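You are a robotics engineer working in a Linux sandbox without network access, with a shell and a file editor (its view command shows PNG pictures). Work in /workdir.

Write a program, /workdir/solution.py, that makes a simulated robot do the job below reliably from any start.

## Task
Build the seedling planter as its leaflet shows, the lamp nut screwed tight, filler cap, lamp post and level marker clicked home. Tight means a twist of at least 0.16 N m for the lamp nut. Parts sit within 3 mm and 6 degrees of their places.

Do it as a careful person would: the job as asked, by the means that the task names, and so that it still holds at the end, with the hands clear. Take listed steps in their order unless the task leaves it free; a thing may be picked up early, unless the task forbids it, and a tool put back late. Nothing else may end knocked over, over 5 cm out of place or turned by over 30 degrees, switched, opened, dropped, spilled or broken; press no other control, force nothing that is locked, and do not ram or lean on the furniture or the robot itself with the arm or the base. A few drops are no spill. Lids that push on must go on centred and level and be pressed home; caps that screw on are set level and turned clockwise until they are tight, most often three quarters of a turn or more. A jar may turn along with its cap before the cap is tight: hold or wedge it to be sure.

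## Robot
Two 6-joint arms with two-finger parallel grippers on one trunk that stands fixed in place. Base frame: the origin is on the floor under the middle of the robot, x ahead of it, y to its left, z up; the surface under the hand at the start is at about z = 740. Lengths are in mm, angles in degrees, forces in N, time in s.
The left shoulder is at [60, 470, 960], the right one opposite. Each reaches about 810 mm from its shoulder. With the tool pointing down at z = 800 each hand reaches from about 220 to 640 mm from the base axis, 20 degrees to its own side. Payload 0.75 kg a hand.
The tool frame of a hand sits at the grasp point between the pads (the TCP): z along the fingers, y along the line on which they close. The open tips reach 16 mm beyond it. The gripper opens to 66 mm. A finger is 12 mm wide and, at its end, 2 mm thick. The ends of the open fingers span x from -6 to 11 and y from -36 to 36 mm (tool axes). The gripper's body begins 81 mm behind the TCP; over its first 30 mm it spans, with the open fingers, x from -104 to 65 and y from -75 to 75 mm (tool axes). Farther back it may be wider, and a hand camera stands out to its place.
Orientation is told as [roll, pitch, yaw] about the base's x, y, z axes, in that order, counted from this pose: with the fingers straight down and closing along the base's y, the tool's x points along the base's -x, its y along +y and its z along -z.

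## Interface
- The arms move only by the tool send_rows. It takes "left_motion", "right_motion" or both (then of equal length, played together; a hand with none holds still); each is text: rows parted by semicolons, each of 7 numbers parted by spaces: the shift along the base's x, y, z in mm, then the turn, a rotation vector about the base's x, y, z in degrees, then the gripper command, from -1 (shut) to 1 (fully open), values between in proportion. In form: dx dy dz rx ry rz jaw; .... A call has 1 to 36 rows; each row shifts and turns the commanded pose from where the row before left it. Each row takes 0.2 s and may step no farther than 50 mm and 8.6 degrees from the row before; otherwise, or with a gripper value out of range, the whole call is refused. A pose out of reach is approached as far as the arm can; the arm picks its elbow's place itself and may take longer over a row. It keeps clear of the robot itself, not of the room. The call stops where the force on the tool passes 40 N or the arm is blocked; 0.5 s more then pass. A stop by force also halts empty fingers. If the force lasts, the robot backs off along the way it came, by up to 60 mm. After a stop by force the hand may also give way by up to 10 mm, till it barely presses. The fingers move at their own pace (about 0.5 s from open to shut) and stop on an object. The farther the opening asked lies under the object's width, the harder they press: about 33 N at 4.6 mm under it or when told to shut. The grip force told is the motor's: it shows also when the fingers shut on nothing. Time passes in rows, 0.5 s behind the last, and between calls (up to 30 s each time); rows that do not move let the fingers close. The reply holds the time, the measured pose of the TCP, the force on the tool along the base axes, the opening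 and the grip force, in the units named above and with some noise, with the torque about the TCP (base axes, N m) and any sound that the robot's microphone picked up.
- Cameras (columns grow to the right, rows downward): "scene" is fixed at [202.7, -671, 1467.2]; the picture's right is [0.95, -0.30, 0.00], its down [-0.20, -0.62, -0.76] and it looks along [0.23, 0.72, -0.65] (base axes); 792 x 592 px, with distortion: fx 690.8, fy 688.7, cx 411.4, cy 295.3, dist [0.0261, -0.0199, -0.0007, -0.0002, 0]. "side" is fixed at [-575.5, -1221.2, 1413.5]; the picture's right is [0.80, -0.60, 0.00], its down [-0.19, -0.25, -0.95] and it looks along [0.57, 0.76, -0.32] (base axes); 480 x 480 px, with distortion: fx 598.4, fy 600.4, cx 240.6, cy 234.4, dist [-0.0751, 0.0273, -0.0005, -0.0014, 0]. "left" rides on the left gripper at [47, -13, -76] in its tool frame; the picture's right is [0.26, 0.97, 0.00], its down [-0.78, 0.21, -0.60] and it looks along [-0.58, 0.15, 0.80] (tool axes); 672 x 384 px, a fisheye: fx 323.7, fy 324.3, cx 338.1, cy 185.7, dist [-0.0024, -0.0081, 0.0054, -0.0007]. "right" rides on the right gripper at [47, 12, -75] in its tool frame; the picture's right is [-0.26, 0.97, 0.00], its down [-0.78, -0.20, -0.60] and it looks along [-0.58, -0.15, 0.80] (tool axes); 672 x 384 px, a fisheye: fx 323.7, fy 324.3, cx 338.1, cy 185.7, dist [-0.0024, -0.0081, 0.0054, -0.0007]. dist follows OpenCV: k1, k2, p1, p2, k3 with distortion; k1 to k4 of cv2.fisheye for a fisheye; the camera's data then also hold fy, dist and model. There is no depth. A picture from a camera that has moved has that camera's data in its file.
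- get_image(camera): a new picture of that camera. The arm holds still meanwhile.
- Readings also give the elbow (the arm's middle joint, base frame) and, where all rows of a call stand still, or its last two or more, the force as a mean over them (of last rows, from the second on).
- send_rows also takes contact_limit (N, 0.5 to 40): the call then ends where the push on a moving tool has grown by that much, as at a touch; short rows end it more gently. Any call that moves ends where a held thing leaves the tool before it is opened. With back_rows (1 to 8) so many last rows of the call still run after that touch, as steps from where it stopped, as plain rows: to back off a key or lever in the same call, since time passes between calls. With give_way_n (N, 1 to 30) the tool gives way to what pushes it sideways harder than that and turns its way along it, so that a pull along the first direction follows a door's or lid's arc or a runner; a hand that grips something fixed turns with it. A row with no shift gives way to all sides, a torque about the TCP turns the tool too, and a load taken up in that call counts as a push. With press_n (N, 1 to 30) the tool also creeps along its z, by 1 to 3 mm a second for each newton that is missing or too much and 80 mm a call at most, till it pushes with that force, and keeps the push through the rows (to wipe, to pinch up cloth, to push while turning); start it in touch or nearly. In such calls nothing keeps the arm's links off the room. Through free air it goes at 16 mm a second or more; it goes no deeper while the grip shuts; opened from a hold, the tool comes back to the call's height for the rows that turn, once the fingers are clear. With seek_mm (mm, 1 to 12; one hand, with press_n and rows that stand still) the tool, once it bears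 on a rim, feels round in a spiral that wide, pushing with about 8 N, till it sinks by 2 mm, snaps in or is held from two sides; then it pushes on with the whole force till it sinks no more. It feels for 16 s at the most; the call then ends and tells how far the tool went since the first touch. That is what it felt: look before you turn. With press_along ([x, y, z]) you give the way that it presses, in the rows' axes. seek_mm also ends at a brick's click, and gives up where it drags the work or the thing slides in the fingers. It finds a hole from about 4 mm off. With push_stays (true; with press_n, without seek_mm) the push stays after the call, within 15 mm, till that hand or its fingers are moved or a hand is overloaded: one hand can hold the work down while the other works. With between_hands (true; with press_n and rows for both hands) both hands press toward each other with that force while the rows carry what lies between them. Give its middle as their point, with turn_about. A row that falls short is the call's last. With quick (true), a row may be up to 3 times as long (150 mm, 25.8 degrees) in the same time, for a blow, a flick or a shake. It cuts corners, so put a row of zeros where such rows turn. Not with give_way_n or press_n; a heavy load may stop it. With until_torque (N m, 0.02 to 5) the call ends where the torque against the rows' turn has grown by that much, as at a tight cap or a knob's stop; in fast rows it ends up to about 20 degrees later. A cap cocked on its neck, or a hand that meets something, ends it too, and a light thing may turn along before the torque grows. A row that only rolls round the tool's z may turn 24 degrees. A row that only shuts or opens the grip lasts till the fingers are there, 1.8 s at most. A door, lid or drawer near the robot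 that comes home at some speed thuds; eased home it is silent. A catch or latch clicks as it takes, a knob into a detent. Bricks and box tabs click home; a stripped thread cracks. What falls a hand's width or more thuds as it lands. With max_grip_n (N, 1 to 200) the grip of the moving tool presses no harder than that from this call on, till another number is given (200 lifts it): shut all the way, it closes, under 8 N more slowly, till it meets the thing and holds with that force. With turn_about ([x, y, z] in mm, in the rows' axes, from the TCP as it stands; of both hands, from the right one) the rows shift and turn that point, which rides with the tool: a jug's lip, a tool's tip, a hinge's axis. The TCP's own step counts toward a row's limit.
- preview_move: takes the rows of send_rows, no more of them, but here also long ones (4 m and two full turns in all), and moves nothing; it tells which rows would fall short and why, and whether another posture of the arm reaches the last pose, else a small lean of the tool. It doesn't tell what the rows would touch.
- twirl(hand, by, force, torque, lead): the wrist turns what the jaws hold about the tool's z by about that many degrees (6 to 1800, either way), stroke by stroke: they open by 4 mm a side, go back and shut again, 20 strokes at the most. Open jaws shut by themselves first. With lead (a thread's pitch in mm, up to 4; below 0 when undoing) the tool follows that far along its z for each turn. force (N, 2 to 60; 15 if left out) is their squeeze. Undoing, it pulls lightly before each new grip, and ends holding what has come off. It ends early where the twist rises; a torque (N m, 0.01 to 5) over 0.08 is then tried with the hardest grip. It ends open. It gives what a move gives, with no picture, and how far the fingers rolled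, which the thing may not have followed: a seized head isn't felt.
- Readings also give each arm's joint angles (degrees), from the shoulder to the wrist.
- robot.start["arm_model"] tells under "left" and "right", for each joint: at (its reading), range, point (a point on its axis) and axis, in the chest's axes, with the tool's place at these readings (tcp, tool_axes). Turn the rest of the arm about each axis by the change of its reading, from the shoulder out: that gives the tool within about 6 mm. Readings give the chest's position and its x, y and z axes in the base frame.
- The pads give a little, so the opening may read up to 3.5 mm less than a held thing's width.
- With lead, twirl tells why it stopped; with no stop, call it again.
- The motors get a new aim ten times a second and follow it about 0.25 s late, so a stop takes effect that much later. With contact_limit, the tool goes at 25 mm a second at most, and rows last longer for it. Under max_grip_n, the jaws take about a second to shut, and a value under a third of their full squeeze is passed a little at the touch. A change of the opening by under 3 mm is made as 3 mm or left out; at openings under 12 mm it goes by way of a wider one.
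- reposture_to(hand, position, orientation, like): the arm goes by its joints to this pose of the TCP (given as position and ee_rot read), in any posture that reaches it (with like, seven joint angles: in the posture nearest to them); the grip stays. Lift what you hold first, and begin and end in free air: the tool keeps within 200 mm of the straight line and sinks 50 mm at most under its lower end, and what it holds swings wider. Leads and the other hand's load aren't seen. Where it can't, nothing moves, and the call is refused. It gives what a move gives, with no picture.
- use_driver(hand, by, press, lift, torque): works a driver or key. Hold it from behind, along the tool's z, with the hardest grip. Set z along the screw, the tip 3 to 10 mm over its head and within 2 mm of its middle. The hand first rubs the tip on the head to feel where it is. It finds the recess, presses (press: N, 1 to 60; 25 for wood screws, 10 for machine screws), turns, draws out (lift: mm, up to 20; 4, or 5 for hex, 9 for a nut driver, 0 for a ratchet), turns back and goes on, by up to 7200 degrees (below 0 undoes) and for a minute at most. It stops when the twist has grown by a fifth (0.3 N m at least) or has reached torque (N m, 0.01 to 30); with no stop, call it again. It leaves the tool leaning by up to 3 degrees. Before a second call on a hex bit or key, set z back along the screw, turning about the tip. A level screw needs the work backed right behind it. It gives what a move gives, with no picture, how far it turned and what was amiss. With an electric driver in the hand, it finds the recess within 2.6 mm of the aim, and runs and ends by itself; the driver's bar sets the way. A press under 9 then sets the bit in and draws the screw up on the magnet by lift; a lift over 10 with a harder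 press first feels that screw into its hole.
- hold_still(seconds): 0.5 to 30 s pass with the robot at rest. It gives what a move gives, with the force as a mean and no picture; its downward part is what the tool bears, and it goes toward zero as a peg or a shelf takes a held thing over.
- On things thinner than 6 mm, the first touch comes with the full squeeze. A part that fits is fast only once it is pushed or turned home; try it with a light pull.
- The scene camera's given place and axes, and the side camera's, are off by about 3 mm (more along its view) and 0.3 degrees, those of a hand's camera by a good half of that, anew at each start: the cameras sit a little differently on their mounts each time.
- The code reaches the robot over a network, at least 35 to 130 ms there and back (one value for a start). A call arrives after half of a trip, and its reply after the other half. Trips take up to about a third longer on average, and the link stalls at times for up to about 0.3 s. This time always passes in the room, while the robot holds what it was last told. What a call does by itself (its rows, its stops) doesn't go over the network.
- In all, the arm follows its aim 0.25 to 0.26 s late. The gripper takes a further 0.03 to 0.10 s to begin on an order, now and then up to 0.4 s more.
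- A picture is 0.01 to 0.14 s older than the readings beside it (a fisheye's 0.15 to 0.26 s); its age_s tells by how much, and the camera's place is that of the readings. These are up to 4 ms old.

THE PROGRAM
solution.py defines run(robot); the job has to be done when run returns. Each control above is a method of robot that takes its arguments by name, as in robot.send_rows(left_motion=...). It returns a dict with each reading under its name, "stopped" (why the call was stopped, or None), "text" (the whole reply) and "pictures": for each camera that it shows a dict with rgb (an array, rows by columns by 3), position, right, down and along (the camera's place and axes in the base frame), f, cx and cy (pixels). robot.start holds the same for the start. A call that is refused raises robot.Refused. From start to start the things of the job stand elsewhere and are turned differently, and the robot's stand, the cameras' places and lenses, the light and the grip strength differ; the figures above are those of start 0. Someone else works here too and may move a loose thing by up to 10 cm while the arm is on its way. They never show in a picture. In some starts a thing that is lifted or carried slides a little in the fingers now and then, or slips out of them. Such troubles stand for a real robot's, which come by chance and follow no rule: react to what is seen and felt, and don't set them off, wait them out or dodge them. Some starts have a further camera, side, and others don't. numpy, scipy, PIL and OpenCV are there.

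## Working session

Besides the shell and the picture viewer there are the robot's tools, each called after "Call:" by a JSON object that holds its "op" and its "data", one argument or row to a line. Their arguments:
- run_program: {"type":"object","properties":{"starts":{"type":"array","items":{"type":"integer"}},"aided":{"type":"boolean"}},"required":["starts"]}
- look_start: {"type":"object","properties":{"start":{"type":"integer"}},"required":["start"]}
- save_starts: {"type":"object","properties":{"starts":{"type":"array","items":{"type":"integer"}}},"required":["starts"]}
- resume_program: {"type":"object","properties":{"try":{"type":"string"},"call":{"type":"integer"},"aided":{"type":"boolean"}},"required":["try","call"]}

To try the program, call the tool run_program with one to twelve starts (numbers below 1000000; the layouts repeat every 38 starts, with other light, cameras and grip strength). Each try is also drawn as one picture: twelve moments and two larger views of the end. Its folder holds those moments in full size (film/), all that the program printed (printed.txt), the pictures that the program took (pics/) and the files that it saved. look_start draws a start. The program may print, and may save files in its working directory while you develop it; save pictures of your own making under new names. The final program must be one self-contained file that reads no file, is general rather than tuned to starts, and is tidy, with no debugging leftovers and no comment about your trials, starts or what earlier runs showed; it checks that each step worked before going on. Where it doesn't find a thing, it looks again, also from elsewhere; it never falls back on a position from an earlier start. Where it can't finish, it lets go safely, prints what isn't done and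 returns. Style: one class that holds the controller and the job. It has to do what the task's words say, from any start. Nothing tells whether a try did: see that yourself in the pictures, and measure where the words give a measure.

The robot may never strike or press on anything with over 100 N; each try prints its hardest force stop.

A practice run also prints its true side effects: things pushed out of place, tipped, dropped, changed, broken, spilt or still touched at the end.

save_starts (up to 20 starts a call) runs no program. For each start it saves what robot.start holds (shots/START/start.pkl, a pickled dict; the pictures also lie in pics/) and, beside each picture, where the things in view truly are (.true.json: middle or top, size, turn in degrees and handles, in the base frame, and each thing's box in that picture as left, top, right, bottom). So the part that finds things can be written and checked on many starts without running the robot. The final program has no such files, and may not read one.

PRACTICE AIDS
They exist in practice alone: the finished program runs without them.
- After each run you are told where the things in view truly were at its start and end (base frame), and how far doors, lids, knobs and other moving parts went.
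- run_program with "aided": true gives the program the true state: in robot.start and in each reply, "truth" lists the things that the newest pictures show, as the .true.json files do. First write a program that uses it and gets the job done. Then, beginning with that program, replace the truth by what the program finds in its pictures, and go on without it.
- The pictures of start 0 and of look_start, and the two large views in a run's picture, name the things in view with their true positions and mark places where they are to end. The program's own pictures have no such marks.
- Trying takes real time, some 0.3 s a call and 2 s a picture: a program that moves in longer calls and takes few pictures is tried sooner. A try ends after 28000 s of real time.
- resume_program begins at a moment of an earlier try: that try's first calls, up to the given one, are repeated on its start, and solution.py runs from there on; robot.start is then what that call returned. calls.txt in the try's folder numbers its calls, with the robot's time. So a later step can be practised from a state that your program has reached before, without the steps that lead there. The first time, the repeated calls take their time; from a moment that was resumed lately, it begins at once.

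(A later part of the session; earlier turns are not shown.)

Call:
{"op": "run_program", "data": {
  "starts": [159,160,161,162,163,164,165,166,167,168,169,170],
  "aided": true
}}

```text
start 159: the program ran to its end; ended at 1066 s after 607 calls; force stops 0; side effects: none; picture: runs/055_start159/film.png
truly, at the start (base frame, mm): planter trough middle [553.0, 63.0, 771.0], turned -91.0 degrees; water pump middle [375.0, 127.0, 765.0], turned -82.0 degrees; level float middle [438.0, 69.0, 782.0], turned -101.0 degrees; planter deck middle [528.0, 296.0, 757.0], turned 2.0 degrees; net pot middle [324.0, 300.0, 760.0], turned -110.0 degrees; seedling plug middle [340.0, 425.0, 770.0], turned -98.0 degrees; grow dome middle [447.0, -369.0, 760.0], turned -94.0 degrees; net pot middle [507.0, 404.0, 760.0], turned -126.0 degrees; seedling plug middle [385.0, 478.0, 770.0], turned -2.0 degrees; grow dome middle [520.0, -413.0, 760.0], turned -101.0 degrees; net pot middle [580.0, 405.0, 760.0], turned -107.0 degrees; seedling plug middle [524.0, 476.0, 770.0], turned 25.0 degrees; grow dome middle [542.0, -335.0, 760.0], turned -85.0 degrees; net pot middle [684.0, 422.0, 760.0], turned -100.0 degrees; seedling plug middle [756.0, 347.0, 770.0], turned 30.0 degrees; grow dome middle [749.0, -388.0, 760.0], turned -64.0 degrees
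truly, at the end (base frame, mm): planter trough middle [396.0, 6.0, 771.0], turned 178.0 degrees; water pump middle [440.0, -5.0, 771.0], turned -2.0 degrees; level float middle [290.0, -3.0, 788.0], turned -101.0 degrees; planter deck middle [397.0, 25.0, 813.0], turned 178.0 degrees; net pot middle [292.0, 50.0, 794.0], turned -107.0 degrees; seedling plug middle [292.0, 49.0, 806.0], turned -96.0 degrees; grow dome middle [292.0, 50.0, 826.0], turned -96.0 degrees; net pot middle [361.0, 47.0, 794.0], turned -125.0 degrees; seedling plug middle [361.0, 47.0, 806.0], turned 0.0 degrees; grow dome middle [361.0, 47.0, 826.0], turned -101.0 degrees; net pot middle [432.0, 46.0, 794.0], turned -107.0 degrees; seedling plug middle [432.0, 45.0, 806.0], turned 21.0 degrees; grow dome middle [433.0, 46.0, 826.0], turned -101.0 degrees; net pot middle [503.0, 43.0, 794.0], turned -103.0 degrees; seedling plug middle [503.0, 43.0, 806.0], turned 20.0 degrees; grow dome middle [503.0, 44.0, 826.0], turned 10.0 degrees
The planter is built.

start 160: the program ran to its end; ended at 1034 s after 636 calls; force stops 1, the hardest at 46 N; side effects: none; picture: runs/055_start160/film.png
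truly, at the start (base frame, mm): planter trough middle [577.0, 36.0, 771.0], turned -89.0 degrees; water pump middle [401.0, 152.0, 765.0], turned -89.0 degrees; level float middle [378.0, 52.0, 782.0], turned -109.0 degrees; planter deck middle [522.0, 276.0, 757.0], turned -6.0 degrees; net pot middle [409.0, 395.0, 760.0], turned -81.0 degrees; seedling plug middle [371.0, 487.0, 770.0], turned -52.0 degrees; grow dome middle [343.0, -246.0, 760.0], turned -121.0 degrees; net pot middle [496.0, 408.0, 760.0], turned -89.0 degrees; seedling plug middle [470.0, 506.0, 770.0], turned -28.0 degrees; grow dome middle [425.0, -372.0, 760.0], turned -88.0 degrees; net pot middle [586.0, 445.0, 760.0], turned -92.0 degrees; seedling plug middle [579.0, 507.0, 770.0], turned 39.0 degrees; grow dome middle [571.0, -396.0, 760.0], turned -104.0 degrees; net pot middle [665.0, 395.0, 760.0], turned -80.0 degrees; seedling plug middle [776.0, 376.0, 770.0], turned 44.0 degrees; grow dome middle [735.0, -357.0, 760.0], turned -65.0 degrees
truly, at the end (base frame, mm): planter trough middle [387.0, 3.0, 771.0], turned -178.0 degrees; water pump middle [432.0, -6.0, 771.0], turned 1.0 degrees; level float middle [283.0, -12.0, 788.0], turned -104.0 degrees; planter deck middle [387.0, 21.0, 813.0], turned -179.0 degrees; net pot middle [282.0, 41.0, 794.0], turned -75.0 degrees; seedling plug middle [283.0, 41.0, 806.0], turned -47.0 degrees; grow dome middle [283.0, 41.0, 826.0], turned -122.0 degrees; net pot middle [350.0, 41.0, 794.0], turned -87.0 degrees; seedling plug middle [351.0, 41.0, 806.0], turned -25.0 degrees; grow dome middle [351.0, 42.0, 826.0], turned -87.0 degrees; net pot middle [421.0, 43.0, 794.0], turned -92.0 degrees; seedling plug middle [421.0,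 43.0, 806.0], turned 39.0 degrees; grow dome middle [421.0, 44.0, 826.0], turned -122.0 degrees; net pot middle [491.0, 45.0, 794.0], turned -86.0 degrees; seedling plug middle [491.0, 45.0, 806.0], turned -61.0 degrees; grow dome middle [492.0, 46.0, 826.0], turned -18.0 degrees
Trouble: the trough is not where it was.
The planter is built.

start 161: the program ran to its end; ended at 1116 s after 654 calls; force stops 0; side effects: none; picture: runs/055_start161/film.png
truly, at the start (base frame, mm): planter trough middle [573.0, 55.0, 771.0], turned -89.0 degrees; water pump middle [449.0, 174.0, 765.0], turned -114.0 degrees; level float middle [381.0, 10.0, 782.0], turned -91.0 degrees; planter deck middle [543.0, 297.0, 757.0], turned 3.0 degrees; net pot middle [303.0, 339.0, 760.0], turned -66.0 degrees; seedling plug middle [442.0, 516.0, 770.0], turned -89.0 degrees; grow dome middle [354.0, -363.0, 760.0], turned -99.0 degrees; net pot middle [402.0, 419.0, 760.0], turned -61.0 degrees; seedling plug middle [523.0, 492.0, 770.0], turned -77.0 degrees; grow dome middle [484.0, -409.0, 760.0], turned -82.0 degrees; net pot middle [524.0, 419.0, 760.0], turned -96.0 degrees; seedling plug middle [601.0, 480.0, 770.0], turned 3.0 degrees; grow dome middle [603.0, -373.0, 760.0], turned -71.0 degrees; net pot middle [734.0, 363.0, 760.0], turned -108.0 degrees; seedling plug middle [789.0, 445.0, 770.0], turned 55.0 degrees; grow dome middle [761.0, -356.0, 760.0], turned -71.0 degrees
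truly, at the end (base frame, mm): planter trough middle [395.0, 14.0, 771.0], turned -178.0 degrees; level float middle [291.0, 0.0, 788.0], turned -97.0 degrees; planter deck middle [395.0, 32.0, 813.0], turned -178.0 degrees; net pot middle [288.0, 50.0, 794.0], turned -67.0 degrees; seedling plug middle [288.0, 50.0, 806.0], turned -91.0 degrees; grow dome middle [288.0, 49.0, 826.0], turned -99.0 degrees; net pot middle [358.0, 53.0, 794.0], turned -59.0 degrees; seedling plug middle [358.0, 53.0, 806.0], turned -78.0 degrees; grow dome middle [358.0, 53.0, 826.0], turned -81.0 degrees; net pot middle [428.0, 54.0, 794.0], turned -92.0 degrees; seedling plug middle [428.0, 53.0, 806.0], turned 6.0 degrees; grow dome middle [428.0, 55.0, 826.0], turned -69.0 degrees; net pot middle [500.0, 56.0, 794.0], turned -133.0 degrees; seedling plug middle [500.0, 56.0, 806.0], turned -32.0 degrees; grow dome middle [500.0, 57.0, 826.0], turned -10.0 degrees; grow lamp middle [395.0, 9.0, 931.0], turned -179.0 degrees
Trouble: the trough is not seen.
The planter is built.

start 162: the program ran to its end; ended at 1080 s after 601 calls; force stops 0; side effects: none; picture: runs/055_start162/film.png
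truly, at the start (base frame, mm): planter trough middle [594.0, 56.0, 771.0], turned -90.0 degrees; water pump middle [410.0, 177.0, 765.0], turned -69.0 degrees; level float middle [480.0, 196.0, 782.0], turned -94.0 degrees; planter deck middle [528.0, 299.0, 757.0], turned -2.0 degrees; net pot middle [329.0, 352.0, 760.0], turned -119.0 degrees; seedling plug middle [435.0, 499.0, 770.0], turned -112.0 degrees; grow dome middle [355.0, -348.0, 760.0], turned -78.0 degrees; net pot middle [490.0, 417.0, 760.0], turned -92.0 degrees; seedling plug middle [505.0, 499.0, 770.0], turned -64.0 degrees; grow dome middle [504.0, -377.0, 760.0], turned -93.0 degrees; net pot middle [553.0, 420.0, 760.0], turned -105.0 degrees; seedling plug middle [582.0, 480.0, 770.0], turned -2.0 degrees; grow dome middle [597.0, -401.0, 760.0], turned -100.0 degrees; net pot middle [723.0, 278.0, 760.0], turned -97.0 degrees; seedling plug middle [759.0, 376.0, 770.0], turned 84.0 degrees; grow dome middle [688.0, -366.0, 760.0], turned -109.0 degrees
truly, at the end (base frame, mm): planter trough middle [388.0, 2.0, 771.0], turned 180.0 degrees; water pump middle [433.0, -8.0, 771.0], turned -1.0 degrees; level float middle [282.0, -9.0, 788.0], turned -97.0 degrees; planter deck middle [388.0, 20.0, 813.0], turned 180.0 degrees; net pot middle [282.0, 42.0, 794.0], turned -119.0 degrees; seedling plug middle [282.0, 43.0, 806.0], turned -113.0 degrees; grow dome middle [283.0, 41.0, 826.0], turned -78.0 degrees; net pot middle [352.0, 42.0, 794.0], turned -92.0 degrees; seedling plug middle [352.0, 42.0, 806.0], turned -64.0 degrees; grow dome middle [352.0, 41.0, 826.0], turned -92.0 degrees; net pot middle [422.0, 41.0, 794.0], turned -105.0 degrees; seedling plug middle [422.0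, 41.0, 806.0], turned -3.0 degrees; grow dome middle [422.0, 41.0, 826.0], turned -100.0 degrees; net pot middle [492.0, 41.0, 794.0], turned -105.0 degrees; seedling plug middle [492.0, 41.0, 806.0], turned 79.0 degrees; grow dome middle [492.0, 41.0, 826.0], turned -109.0 degrees
Trouble: the cap is not where it was.
Trouble: the dome is not where it was.
The planter is built.

start 163: the program ran to its end; ended at 1073 s after 589 calls; force stops 0; side effects: none; picture: runs/055_start163/film.png
truly, at the start (base frame, mm): planter trough middle [604.0, 57.0, 771.0], turned -95.0 degrees; water pump middle [376.0, 119.0, 765.0], turned -60.0 degrees; level float middle [444.0, 135.0, 782.0], turned -85.0 degrees; planter deck middle [555.0, 285.0, 757.0], turned 0.0 degrees; net pot middle [412.0, 417.0, 760.0], turned -98.0 degrees; seedling plug middle [325.0, 400.0, 770.0], turned -103.0 degrees; grow dome middle [313.0, -252.0, 760.0], turned -96.0 degrees; net pot middle [503.0, 388.0, 760.0], turned -113.0 degrees; seedling plug middle [442.0, 506.0, 770.0], turned -75.0 degrees; grow dome middle [622.0, -302.0, 760.0], turned -76.0 degrees; net pot middle [601.0, 387.0, 760.0], turned -90.0 degrees; seedling plug middle [520.0, 460.0, 770.0], turned 0.0 degrees; grow dome middle [566.0, -386.0, 760.0], turned -97.0 degrees; net pot middle [662.0, 446.0, 760.0], turned -106.0 degrees; seedling plug middle [600.0, 467.0, 770.0], turned 92.0 degrees; grow dome middle [790.0, -374.0, 760.0], turned -75.0 degrees
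truly, at the end (base frame, mm): planter trough middle [392.0, 6.0, 771.0], turned -178.0 degrees; level float middle [286.0, -10.0, 788.0], turned -92.0 degrees; planter deck middle [391.0, 24.0, 813.0], turned -179.0 degrees; net pot middle [285.0, 42.0, 794.0], turned -104.0 degrees; seedling plug middle [285.0, 42.0, 806.0], turned -107.0 degrees; grow dome middle [285.0, 42.0, 826.0], turned -93.0 degrees; net pot middle [355.0, 44.0, 794.0], turned -110.0 degrees; seedling plug middle [355.0, 44.0, 806.0], turned -73.0 degrees; grow dome middle [424.0, 46.0, 826.0], turned -91.0 degrees; net pot middle [424.0, 46.0, 794.0], turned -92.0 degrees; seedling plug middle [424.0, 46.0, 806.0], turned -1.0 degrees; grow dome middle [355.0, 44.0, 826.0], turned -95.0 degrees; net pot middle [495.0, 47.0, 794.0], turned -133.0 degrees; seedling plug middle [495.0, 47.0, 806.0], turned 94.0 degrees; grow dome middle [495.0, 48.0, 826.0], turned 1.0 degrees; grow lamp middle [392.0, 0.0, 931.0], turned -179.0 degrees
The planter is built.

start 164: the program ran to its end; ended at 1066 s after 602 calls; force stops 0; side effects: none; picture: runs/055_start164/film.png
truly, at the start (base frame, mm): planter trough middle [568.0, 30.0, 771.0], turned -82.0 degrees; water pump middle [380.0, 47.0, 765.0], turned -83.0 degrees; level float middle [399.0, 131.0, 782.0], turned -67.0 degrees; planter deck middle [545.0, 296.0, 757.0], turned 3.0 degrees; net pot middle [310.0, 310.0, 760.0], turned -118.0 degrees; seedling plug middle [428.0, 501.0, 770.0], turned -96.0 degrees; grow dome middle [370.0, -353.0, 760.0], turned -60.0 degrees; net pot middle [511.0, 400.0, 760.0], turned -90.0 degrees; seedling plug middle [508.0, 464.0, 770.0], turned -22.0 degrees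; grow dome middle [477.0, -402.0, 760.0], turned -96.0 degrees; net pot middle [583.0, 428.0, 760.0], turned -85.0 degrees; seedling plug middle [589.0, 510.0, 770.0], turned -11.0 degrees; grow dome middle [563.0, -390.0, 760.0], turned -114.0 degrees; net pot middle [776.0, 362.0, 760.0], turned -95.0 degrees; seedling plug middle [759.0, 484.0, 770.0], turned 50.0 degrees; grow dome middle [749.0, -384.0, 760.0], turned -101.0 degrees
truly, at the end (base frame, mm): planter trough middle [400.0, 6.0, 771.0], turned -178.0 degrees; water pump middle [445.0, -3.0, 771.0], turned -178.0 degrees; level float middle [295.0, -10.0, 788.0], turned -60.0 degrees; planter deck middle [400.0, 24.0, 813.0], turned -178.0 degrees; net pot middle [294.0, 41.0, 794.0], turned -122.0 degrees; seedling plug middle [294.0, 41.0, 806.0], turned -99.0 degrees; grow dome middle [293.0, 41.0, 826.0], turned -58.0 degrees; net pot middle [364.0, 45.0, 794.0], turned -91.0 degrees; seedling plug middle [364.0, 44.0, 806.0], turned -24.0 degrees; grow dome middle [364.0, 45.0, 826.0], turned -95.0 degrees; net pot middle [433.0, 46.0, 794.0], turned -73.0 degrees; seedling plug middle [433.0, 46.0, 806.0], turned -2.0 degrees; grow dome middle [433.0, 45.0, 826.0], turned -127.0 degrees; net pot middle [503.0, 51.0, 794.0], turned 166.0 degrees; seedling plug middle [503.0, 51.0, 806.0], turned 39.0 degrees; grow dome middle [504.0, 52.0, 826.0], turned -84.0 degrees
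Trouble: the pump has slid down in the fingers.
Trouble: the pot has been moved.
The planter is built.

start 165: the program ran to its end; ended at 1044 s after 587 calls; force stops 0; side effects: none; picture: runs/055_start165/film.png
truly, at the start (base frame, mm): planter trough middle [588.0, 31.0, 771.0], turned -97.0 degrees; water pump middle [352.0, 52.0, 765.0], turned -112.0 degrees; level float middle [406.0, 127.0, 782.0], turned -129.0 degrees; planter deck middle [554.0, 290.0, 757.0], turned 4.0 degrees; net pot middle [360.0, 318.0, 760.0], turned -97.0 degrees; seedling plug middle [564.0, 537.0, 770.0], turned -83.0 degrees; grow dome middle [424.0, -377.0, 760.0], turned -119.0 degrees; net pot middle [459.0, 434.0, 760.0], turned -129.0 degrees; seedling plug middle [378.0, 417.0, 770.0], turned -57.0 degrees; grow dome middle [522.0, -385.0, 760.0], turned -68.0 degrees; net pot middle [532.0, 433.0, 760.0], turned -84.0 degrees; seedling plug middle [594.0, 481.0, 770.0], turned 9.0 degrees; grow dome middle [603.0, -372.0, 760.0], turned -92.0 degrees; net pot middle [767.0, 307.0, 760.0], turned -62.0 degrees; seedling plug middle [654.0, 487.0, 770.0], turned 88.0 degrees; grow dome middle [697.0, -401.0, 760.0], turned -74.0 degrees
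truly, at the end (base frame, mm): planter trough middle [393.0, -3.0, 771.0], turned -178.0 degrees; water pump middle [439.0, -12.0, 771.0], turned 2.0 degrees; level float middle [288.0, -19.0, 788.0], turned -122.0 degrees; planter deck middle [392.0, 15.0, 813.0], turned -178.0 degrees; net pot middle [287.0, 33.0, 794.0], turned -96.0 degrees; seedling plug middle [356.0, 35.0, 806.0], turned -89.0 degrees; grow dome middle [287.0, 32.0, 826.0], turned -118.0 degrees; net pot middle [356.0, 35.0, 794.0], turned -133.0 degrees; seedling plug middle [287.0, 33.0, 806.0], turned -55.0 degrees; grow dome middle [357.0, 36.0, 826.0], turned -65.0 degrees; net pot middle [427.0, 38.0, 794.0], turned -79.0 degrees; seedling plug middle [427.0, 39.0, 806.0], turned 13.0 degrees; grow dome middle [427.0, 38.0, 826.0], turned -92.0 degrees; net pot middle [496.0, 42.0, 794.0], turned -163.0 degrees; seedling plug middle [496.0, 42.0, 806.0], turned 75.0 degrees; grow dome middle [497.0, 43.0, 826.0], turned -41.0 degrees
Trouble: the trough has been moved.
The planter is built.

start 166: the program ran to its end; ended at 1056 s after 609 calls; force stops 0; side effects: none; picture: runs/055_start166/film.png
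truly, at the start (base frame, mm): planter trough middle [555.0, 32.0, 771.0], turned -88.0 degrees; water pump middle [365.0, 58.0, 765.0], turned -68.0 degrees; level float middle [408.0, 124.0, 782.0], turned -67.0 degrees; planter deck middle [500.0, 262.0, 757.0], turned -2.0 degrees; net pot middle [359.0, 378.0, 760.0], turned -85.0 degrees; seedling plug middle [327.0, 463.0, 770.0], turned -52.0 degrees; grow dome middle [434.0, -342.0, 760.0], turned -112.0 degrees; net pot middle [515.0, 404.0, 760.0], turned -81.0 degrees; seedling plug middle [433.0, 462.0, 770.0], turned -30.0 degrees; grow dome middle [510.0, -372.0, 760.0], turned -78.0 degrees; net pot middle [595.0, 384.0, 760.0], turned -68.0 degrees; seedling plug middle [703.0, 341.0, 770.0], turned -12.0 degrees; grow dome middle [587.0, -411.0, 760.0], turned -82.0 degrees; net pot middle [757.0, 275.0, 760.0], turned -65.0 degrees; seedling plug middle [649.0, 488.0, 770.0], turned 52.0 degrees; grow dome middle [740.0, -382.0, 760.0], turned -92.0 degrees
truly, at the end (base frame, mm): planter trough middle [395.0, 4.0, 771.0], turned 179.0 degrees; water pump middle [440.0, -7.0, 771.0], turned 179.0 degrees; level float middle [289.0, -6.0, 788.0], turned -66.0 degrees; planter deck middle [395.0, 23.0, 813.0], turned 179.0 degrees; net pot middle [289.0, 45.0, 794.0], turned -89.0 degrees; seedling plug middle [289.0, 45.0, 806.0], turned -55.0 degrees; grow dome middle [289.0, 45.0, 826.0], turned -113.0 degrees; net pot middle [359.0, 46.0, 794.0], turned -79.0 degrees; seedling plug middle [359.0, 46.0, 806.0], turned -24.0 degrees; grow dome middle [360.0, 47.0, 826.0], turned -79.0 degrees; net pot middle [429.0, 45.0, 794.0], turned -66.0 degrees; seedling plug middle [499.0, 44.0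, 806.0], turned 7.0 degrees; grow dome middle [429.0, 44.0, 826.0], turned -83.0 degrees; net pot middle [499.0, 44.0, 794.0], turned -138.0 degrees; seedling plug middle [429.0, 44.0, 806.0], turned 54.0 degrees; grow dome middle [500.0, 44.0, 826.0], turned -93.0 degrees
The planter is built.

start 167: the program ran to its end; ended at 1120 s after 646 calls; force stops 0; side effects: none; picture: runs/055_start167/film.png
truly, at the start (base frame, mm): planter trough middle [594.0, 30.0, 771.0], turned -87.0 degrees; water pump middle [349.0, 102.0, 765.0], turned -63.0 degrees; level float middle [414.0, 68.0, 782.0], turned -115.0 degrees; planter deck middle [476.0, 294.0, 757.0], turned -4.0 degrees; net pot middle [373.0, 410.0, 760.0], turned -82.0 degrees; seedling plug middle [390.0, 489.0, 770.0], turned -67.0 degrees; grow dome middle [424.0, -368.0, 760.0], turned -94.0 degrees; net pot middle [501.0, 404.0, 760.0], turned -85.0 degrees; seedling plug middle [507.0, 465.0, 770.0], turned -40.0 degrees; grow dome middle [521.0, -398.0, 760.0], turned -119.0 degrees; net pot middle [678.0, 290.0, 760.0], turned -87.0 degrees; seedling plug middle [584.0, 510.0, 770.0], turned -18.0 degrees; grow dome middle [610.0, -362.0, 760.0], turned -88.0 degrees; net pot middle [670.0, 407.0, 760.0], turned -85.0 degrees; seedling plug middle [773.0, 405.0, 770.0], turned 32.0 degrees; grow dome middle [777.0, -300.0, 760.0], turned -66.0 degrees
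truly, at the end (base frame, mm): planter trough middle [390.0, 1.0, 771.0], turned 179.0 degrees; water pump middle [435.0, -11.0, 771.0], turned -2.0 degrees; level float middle [285.0, -8.0, 788.0], turned -116.0 degrees; planter deck middle [391.0, 18.0, 813.0], turned 179.0 degrees; net pot middle [285.0, 43.0, 794.0], turned -77.0 degrees; seedling plug middle [285.0, 43.0, 806.0], turned -62.0 degrees; grow dome middle [285.0, 43.0, 826.0], turned -94.0 degrees; net pot middle [355.0, 41.0, 794.0], turned -85.0 degrees; seedling plug middle [355.0, 40.0, 806.0], turned -39.0 degrees; grow dome middle [355.0, 40.0, 826.0], turned -120.0 degrees; net pot middle [497.0, 36.0, 794.0], turned -107.0 degrees; seedling plug middle [425.0, 39.0, 806.0], turned -23.0 degrees; grow dome middle [425.0, 39.0, 826.0], turned -90.0 degrees; net pot middle [425.0, 39.0, 794.0], turned -74.0 degrees; seedling plug middle [497.0, 36.0, 806.0], turned 36.0 degrees; grow dome middle [497.0, 37.0, 826.0], turned -8.0 degrees
Trouble: the right hand was held up.
Trouble: the cap is not where it was.
The planter is built.

start 168: the program ran to its end; ended at 1083 s after 647 calls; force stops 0; side effects: none; picture: runs/055_start168/film.png
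truly, at the start (base frame, mm): planter trough middle [578.0, 41.0, 771.0], turned -79.0 degrees; water pump middle [425.0, 188.0, 765.0], turned -73.0 degrees; level float middle [404.0, 109.0, 782.0], turned -63.0 degrees; planter deck middle [555.0, 285.0, 757.0], turned 0.0 degrees; net pot middle [396.0, 399.0, 760.0], turned -55.0 degrees; seedling plug middle [300.0, 466.0, 770.0], turned -118.0 degrees; grow dome middle [347.0, -379.0, 760.0], turned -76.0 degrees; net pot middle [507.0, 416.0, 760.0], turned -83.0 degrees; seedling plug middle [437.0, 502.0, 770.0], turned -60.0 degrees; grow dome middle [471.0, -391.0, 760.0], turned -72.0 degrees; net pot middle [584.0, 411.0, 760.0], turned -95.0 degrees; seedling plug middle [552.0, 523.0, 770.0], turned 36.0 degrees; grow dome middle [588.0, -380.0, 760.0], turned -97.0 degrees; net pot middle [744.0, 356.0, 760.0], turned -93.0 degrees; seedling plug middle [711.0, 470.0, 770.0], turned 28.0 degrees; grow dome middle [693.0, -380.0, 760.0], turned -106.0 degrees
truly, at the end (base frame, mm): planter trough middle [398.0, 10.0, 771.0], turned 180.0 degrees; water pump middle [444.0, -1.0, 771.0], turned 0.0 degrees; level float middle [293.0, -1.0, 788.0], turned -60.0 degrees; planter deck middle [398.0, 27.0, 813.0], turned 180.0 degrees; net pot middle [293.0, 50.0, 794.0], turned -55.0 degrees; seedling plug middle [294.0, 50.0, 806.0], turned -119.0 degrees; grow dome middle [294.0, 50.0, 826.0], turned -77.0 degrees; net pot middle [362.0, 50.0, 794.0], turned -86.0 degrees; seedling plug middle [362.0, 50.0, 806.0], turned -59.0 degrees; grow dome middle [363.0, 50.0, 826.0], turned -88.0 degrees; net pot middle [432.0, 49.0, 794.0], turned -95.0 degrees; seedling plug middle [432.0, 49.0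, 806.0], turned 36.0 degrees; grow dome middle [431.0, 49.0, 826.0], turned -95.0 degrees; net pot middle [502.0, 48.0, 794.0], turned -126.0 degrees; seedling plug middle [502.0, 48.0, 806.0], turned 26.0 degrees; grow dome middle [503.0, 49.0, 826.0], turned -110.0 degrees
Trouble: the pump does not go in.
The planter is built.

start 169: the program ran to its end; ended at 1056 s after 604 calls; force stops 0; side effects: none; picture: runs/055_start169/film.png
truly, at the start (base frame, mm): planter trough middle [545.0, 48.0, 771.0], turned -90.0 degrees; water pump middle [371.0, 60.0, 765.0], turned -76.0 degrees; level float middle [422.0, 124.0, 782.0], turned -57.0 degrees; planter deck middle [508.0, 275.0, 757.0], turned -1.0 degrees; net pot middle [392.0, 431.0, 760.0], turned -104.0 degrees; seedling plug middle [316.0, 359.0, 770.0], turned -124.0 degrees; grow dome middle [352.0, -300.0, 760.0], turned -122.0 degrees; net pot middle [501.0, 391.0, 760.0], turned -90.0 degrees; seedling plug middle [523.0, 503.0, 770.0], turned -9.0 degrees; grow dome middle [478.0, -408.0, 760.0], turned -69.0 degrees; net pot middle [563.0, 394.0, 760.0], turned -110.0 degrees; seedling plug middle [455.0, 498.0, 770.0], turned -13.0 degrees; grow dome middle [580.0, -399.0, 760.0], turned -96.0 degrees; net pot middle [694.0, 398.0, 760.0], turned -96.0 degrees; seedling plug middle [783.0, 349.0, 770.0], turned 82.0 degrees; grow dome middle [760.0, -247.0, 760.0], turned -54.0 degrees
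truly, at the end (base frame, mm): planter trough middle [391.0, 6.0, 771.0], turned -180.0 degrees; water pump middle [436.0, -4.0, 771.0], turned -180.0 degrees; level float middle [286.0, -6.0, 788.0], turned -54.0 degrees; planter deck middle [391.0, 24.0, 813.0], turned -180.0 degrees; net pot middle [285.0, 47.0, 794.0], turned -104.0 degrees; seedling plug middle [285.0, 47.0, 806.0], turned -124.0 degrees; grow dome middle [284.0, 47.0, 826.0], turned -122.0 degrees; net pot middle [355.0, 45.0, 794.0], turned -92.0 degrees; seedling plug middle [425.0, 47.0, 806.0], turned -5.0 degrees; grow dome middle [355.0, 45.0, 826.0], turned -69.0 degrees; net pot middle [426.0, 47.0, 794.0], turned -105.0 degrees; seedling plug middle [355.0, 45.0, 806.0], turned -14.0 degrees; grow dome middle [426.0, 48.0, 826.0], turned -94.0 degrees; net pot middle [497.0, 46.0, 794.0], turned -140.0 degrees; seedling plug middle [497.0, 46.0, 806.0], turned -22.0 degrees; grow dome middle [497.0, 46.0, 826.0], turned 7.0 degrees
The planter is built.

start 170: the program ran to its end; ended at 1075 s after 629 calls; force stops 0; side effects: none; picture: runs/055_start170/film.png
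truly, at the start (base frame, mm): planter trough middle [577.0, 53.0, 771.0], turned -90.0 degrees; water pump middle [357.0, 106.0, 765.0], turned -59.0 degrees; level float middle [441.0, 138.0, 782.0], turned -82.0 degrees; planter deck middle [534.0, 297.0, 757.0], turned 3.0 degrees; net pot middle [409.0, 435.0, 760.0], turned -91.0 degrees; seedling plug middle [329.0, 433.0, 770.0], turned -94.0 degrees; grow dome middle [436.0, -373.0, 760.0], turned -69.0 degrees; net pot middle [491.0, 417.0, 760.0], turned -109.0 degrees; seedling plug middle [509.0, 488.0, 770.0], turned -49.0 degrees; grow dome middle [521.0, -383.0, 760.0], turned -79.0 degrees; net pot middle [585.0, 432.0, 760.0], turned -116.0 degrees; seedling plug middle [589.0, 504.0, 770.0], turned 11.0 degrees; grow dome middle [610.0, -373.0, 760.0], turned -85.0 degrees; net pot middle [682.0, 406.0, 760.0], turned -76.0 degrees; seedling plug middle [739.0, 395.0, 770.0], turned 93.0 degrees; grow dome middle [726.0, -236.0, 760.0], turned -77.0 degrees
truly, at the end (base frame, mm): planter trough middle [383.0, 3.0, 771.0], turned -180.0 degrees; water pump middle [428.0, -7.0, 771.0], turned 0.0 degrees; level float middle [278.0, -9.0, 788.0], turned -82.0 degrees; planter deck middle [382.0, 21.0, 813.0], turned -180.0 degrees; net pot middle [278.0, 42.0, 794.0], turned -92.0 degrees; seedling plug middle [277.0, 43.0, 806.0], turned -93.0 degrees; grow dome middle [277.0, 42.0, 826.0], turned -70.0 degrees; net pot middle [346.0, 44.0, 794.0], turned -105.0 degrees; seedling plug middle [345.0, 44.0, 806.0], turned -46.0 degrees; grow dome middle [346.0, 43.0, 826.0], turned -79.0 degrees; net pot middle [416.0, 43.0, 794.0], turned -111.0 degrees; seedling plug middle [416.0, 43.0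, 806.0], turned 13.0 degrees; grow dome middle [416.0, 42.0, 826.0], turned -86.0 degrees; net pot middle [486.0, 45.0, 794.0], turned -75.0 degrees; seedling plug middle [486.0, 46.0, 806.0], turned 49.0 degrees; grow dome middle [486.0, 45.0, 826.0], turned -77.0 degrees
The planter is built.
```

```bash
cd /workdir; cat v/fin.py; python v/fin.py 055; for k in 160 161 167 168; do echo == $k; grep -n -B9 -A3 "force on\|not seen\|held up\|does not go in" runs/055_start$k/dev.txt | cut -c1-230 | head -44; done
```

```text
"""montage of the end of each try of a run: last film frame (crop) + last hand picture"""
import sys,glob,cv2,numpy as np,os
run=sys.argv[1];sel=sys.argv[2:]
ds=sorted(glob.glob('/workdir/runs/%s_start*'%run),key=lambda d:int(d.split('start')[-1]))
if sel: ds=[d for d in ds if d.split('start')[-1] in sel]
tiles=[]
for d in ds:
    f=cv2.imread(sorted(glob.glob(d+'/film/*.png'))[-1])
    g=f.astype(int);m=((g[...,1]-g[...,2]>12)&(g[...,1]-g[...,0]>6)).astype(np.uint8);m[:,int(f.shape[1]*.72):]=0
    n,l,st,c=cv2.connectedComponentsWithStats(cv2.dilate(m,np.ones((9,9),np.uint8)));k=1+st[1:,4].argmax();x,y=c[k]
    x0=int(np.clip(x-125,0,f.shape[1]-240));y0=int(np.clip(y-155,0,f.shape[0]-210))
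    a=cv2.resize(f[y0:y0+210,x0:x0+240],None,fx=1.7,fy=1.7,interpolation=cv2.INTER_CUBIC)
    p=cv2.imread(sorted(glob.glob(d+'/pics/*.png'),key=lambda s:int(os.path.basename(s).split('_')[0]))[-1])[:357,140:540]
    t=np.hstack([a[:357],p]);t=(255*(t/255)**.75).astype(np.uint8)
    cv2.putText(t,d.split('start')[-1],(5,25),0,.9,(0,255,255),2);tiles.append(t)
while len(tiles)%2: tiles.append(0*tiles[0])
cv2.imwrite('/workdir/v/a.png',np.vstack([np.hstack(tiles[i:i+2]) for i in range(0,len(tiles),2)]))
== 160
69-#64    drive r 1 mv [-0.  -0.  -0.4  0.   0.3 -0.1] err [-0.08 -0.19 -0.05 -0.01  0.01 -0.03] tcp [1.2 0.2 2.3] 
70-#65    drive r 1 mv [ 0.1  0.2  0.1  0.  -0.   0. ] err [ 0.1   0.24 -0.01 -0.01  0.25  0.19] tcp [-1.9 -0.6 -2.6] 
71-#66  grip 0 gap 31.1 F 33.2
72-#67    drive r 3 mv [ 0.  -2.2 -0.1 -0.1  2.3  0.2] err [ 0.07  0.5  -0.62 -0.22  0.34 -0.08] tcp [ 0.2  0.4 -2. ] C F[-2.8, -4.0, -6.2] gap 31.1
73-#68  look r cap[1.00/0.76/37] d=[-0.  -0.3  0.6  0.2 -0.4  0. ]
74-#68 SET DOWN cap (262.0,-200.0,740.0 y60.0 l0.0)
75-#69    drive r 13 mv [ -3.2 -37.6  74.5  11.7 -27.5 -74.5] err [ 0.09  0.04  0.01 -0.17 -0.3   0.06] tcp [ 0.5  0.5 -0.3] 
76-#70  look r cap[] d=[ 0.6  0.3 -0.1 -0.  -0.   0.1]
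77-#71    drive r 5 mv [-0.2  3.6  0.1  1.9 -3.3 -2.1] err [ 0.04 -0.32  0.14 -0.33  0.13  0.56] tcp [-0.2 -0.5  1.4] C F[0.1, -0.2, 13.1] gap 31.1
78:   #72 send_rows STOP stopped in row 1 (right hand): the force on the tool passed its limit at 46 N (the readings are from after the stop); the commanded pose is now the measured one []
79-#72  grip 49 gap 47.6 F 0.2
80-#73    drive r 5 mv [-0.8 -7.5 -0.6 -4.3  7.7  3.9] err [-0.17  0.32  0.21  0.39 -0.66 -0.75] tcp [ 0.3 -0.4 -2.4] C F[-1.8, -2.0, -9.9] gap 48.7
81-#73 PICK nut (315.6,-134.5,739.9 y0.0 l0.0) right cost 0.1 tilt 10 [53. 39.  4.  0. 56.  2.]
== 161
210-#185    drive l 3 mv [ 0.2  2.2  0.9  0.2 -3.7 -0.1] err [ 0.02 -0.44  0.51  0.03 -0.19 -0.2 ] tcp [-1.   0.6  1.6] 
211-#186    drive l 4 mv [-0.   2.4 -0.2 -0.  -2.1  0.2] err [ 0.01 -0.16  0.12  0.22 -0.19 -0.14] tcp [0.7 0.5 0.9] 
212-#187    drive l 1 mv [-0.   0.5 -0.1 -0.2 -0.2  0.1] err [ 0.05 -0.08  0.05  0.14 -0.24 -0.09] tcp [1.  0.5 0.5] 
213-#188    drive l 1 mv [-0.   0.1 -0.  -0.1  0.2  0.1] err [-0.01  0.21 -0.06  0.2   0.02 -0.06] tcp [-0.2  0.6 -1.6] 
214-#189  grip 0 gap 11.5 F 30.7
215-#190    drive l 3 mv [ 0.  -2.3 -0.3 -0.   2.6  0. ] err [-0.08  0.11  0.36  0.07 -0.38 -0.11] tcp [-1.3 -0.2 -2.6] C F[-1.5, 0.0, -9.4] gap 11.5
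216-#191  look l deck[0.98/0.85/57] d=[ 0.5 -0.3 -0.1 -0.1 -0.1  0. ]
217-#192    drive l 30 mv [-36.4   7.8 -31.4  -0.7  23.2 145.3] err [-0.02  0.15 -0.91 -0.08  0.32 -0.06] tcp [ 1.  -2.2  3.3] 
218-#193  look l deck[] d=[ 0.2  1.1  2.   0.2 -0.2  0.1] !trough[0.00/-0.00/17] d=[-0.  0.  0.  0.  0. -0.]
219:Trouble: the trough is not seen.
220-#193 SET DOWN deck (542.0,260.0,740.0 y0.0 l0.0)
221-#194    drive l 30 mv [  33.1   -7.4   31.5    0.4  -23.  -145.8] err [ 0.01  0.09 -0.04  0.19  0.15 -0.18] tcp [-0.2  0.8 -0.5] 
222-#195  look l deck[] d=[-0.1 -0.9 -1.4 -0.1  0.1 -0.1]
== 167
95-#88    drive r 1 mv [-0.1  0.8 -1.1  0.2  0.5 -0.2] err [ 0.08 -0.32  0.55  0.05 -0.38  0.23] tcp [-0.7  0.8  0.5] 
96-#89    drive r 1 mv [-0.1  0.3 -0.6 -0.1  0.4 -0.2] err [-0.01 -0.17  0.28  0.06 -0.28 -0.36] tcp [0.1 0.3 0.3] 
97-#90  grip 0 gap 5.9 F 26.0
98-#91    drive r 19 mv [ 35.   -8.3  16.5  -0.7   7.9 107.6] err [-1.32 -0.02 -0.13 -0.96 -0.36 -1.12] tcp [15.4 -3.5  1.1] C F[4.7, -10.2, 3.8] gap 5.9
99-#92    drive r 1 mv [2.6 0.  0.3 1.9 0.7 2.2] err [-2.41 -0.21  0.15 -2.18 -0.94 -1.17] tcp [29.4 -6.8  1.9] C F[22.1, 23.6, 7.6] gap 6.1
100-   #93 send_rows   ["right hand out of reach, approached as far as the arm can: row 1 (row 1: the arm can't take that pose from this posture; short by 0.0 mm and 3.0 degrees)"]
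101-#93  grip 30 gap 30.0 F 0.0
102-#94    drive r 5 mv [ 0.4 -2.2 -4.5  0.8  6.  -0.6] err [ 3.34 -0.65  4.63  0.11 -3.01  3.47] tcp [-32.9   2.1 -16.9] C F[0.1, 1.8, -7.9] gap 30.0
103-   #95 send_rows STOP stopped in row 2 (right hand): the arm was blocked (arm near the robot's body); the commanded pose is now the measured one ["right hand out of reach, approached as far as the arm can: row 1 (row 1: the ar
104:Trouble: the right hand was held up.
105-#95 PICK trough (402.1,65.1,740.0 y-160.2 l0.0) left cost 0.0 tilt 0 [-66.  40.  -9.   2.  59.   4.]
106-#96    drive r 19 mv [-62.7 -74.2  73.6   6.8  -7.2  46.4] err [-0.64  0.25 -0.44  0.4   0.04 -0.74] tcp [ 2.2 -0.8  1.1] 
107-#97    drive l 15 mv [-52.9  57.6 -46.4  -0.  -10.5  17.1] err [-0.24  0.16 -0.1   0.29  0.01 -0.34] tcp [-1.  -0.7 -0.9] 
== 168
172-#157    drive l 12 mv [  0.1   7.9 -13.2   0.2  12.9  -1.3] err [ 0.03 -1.04  0.01 -0.03 -0.22 -0.21] tcp [ 2.8 -2.9 11. ] C F[-16.9, 18.6, 10.9] gap 33.1
173-#158  look l pump[] d=[ 0.  -0.1  0.3  0.   0.   0. ] trough[0.89/0.72/103] d=[-0.1  0.1 -0.  -0.  -0.  -0. ]
174-#158  miss pump [-1.3  0.6  7.2  0.4  0.3  0.3]
175-#159    drive l 3 mv [-0.1 -1.1 -1.1  0.1  2.7 -0. ] err [ 0.   -0.1   0.59 -0.04 -0.44  0.12] tcp [-0.7  0.7 -2. ] 
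176-#160  look l pump[] d=[-0.1  0.1 -0.2 -0.   0.   0. ] trough[0.91/0.76/134] d=[ 0.2 -0.2  0.   0.   0.  -0. ]
177-#161    drive l 4 mv [ 2.6  0.8  1.  -7.7 -1.5  4.8] err [-0.07  0.21 -0.24  0.21  0.22 -0.33] tcp [-0.3  0.1 -1.1] 
178-#162    drive l 12 mv [-2.5  1.2 -0.2  7.6 -0.7 -4.3] err [ 0.03 -0.81 -0.36 -0.06  0.03 -0.06] tcp [ 2.8 -3.2 10.5] C F[-16.3, 20.5, 8.4] gap 33.1
179-#163  look l pump[0.63/0.50/76] d=[-0.1  1.6 -0.5  0.6  0.5 -0.1] trough[0.89/0.77/105] d=[-0.1  0.1 -0.  -0.   0.   0. ]
180-#163  miss pump [-1.2  2.6  5.9  0.9  0.7 -0.1]
181:Trouble: the pump does not go in.
182-#163 SET DOWN pump (342.0,140.0,740.0 y180.0 l0.0)
183-#164    drive l 12 mv [  2.4 -32.5  61.4  -2.3 -27.6   5.4] err [-0.02  0.32 -0.21  0.27  0.11 -0.32] tcp [ 0.4  0.2 -1.6] 
184-#165  look l pump[] d=[ 0.2 -1.7  0.7 -0.6 -0.4  0.1]
```

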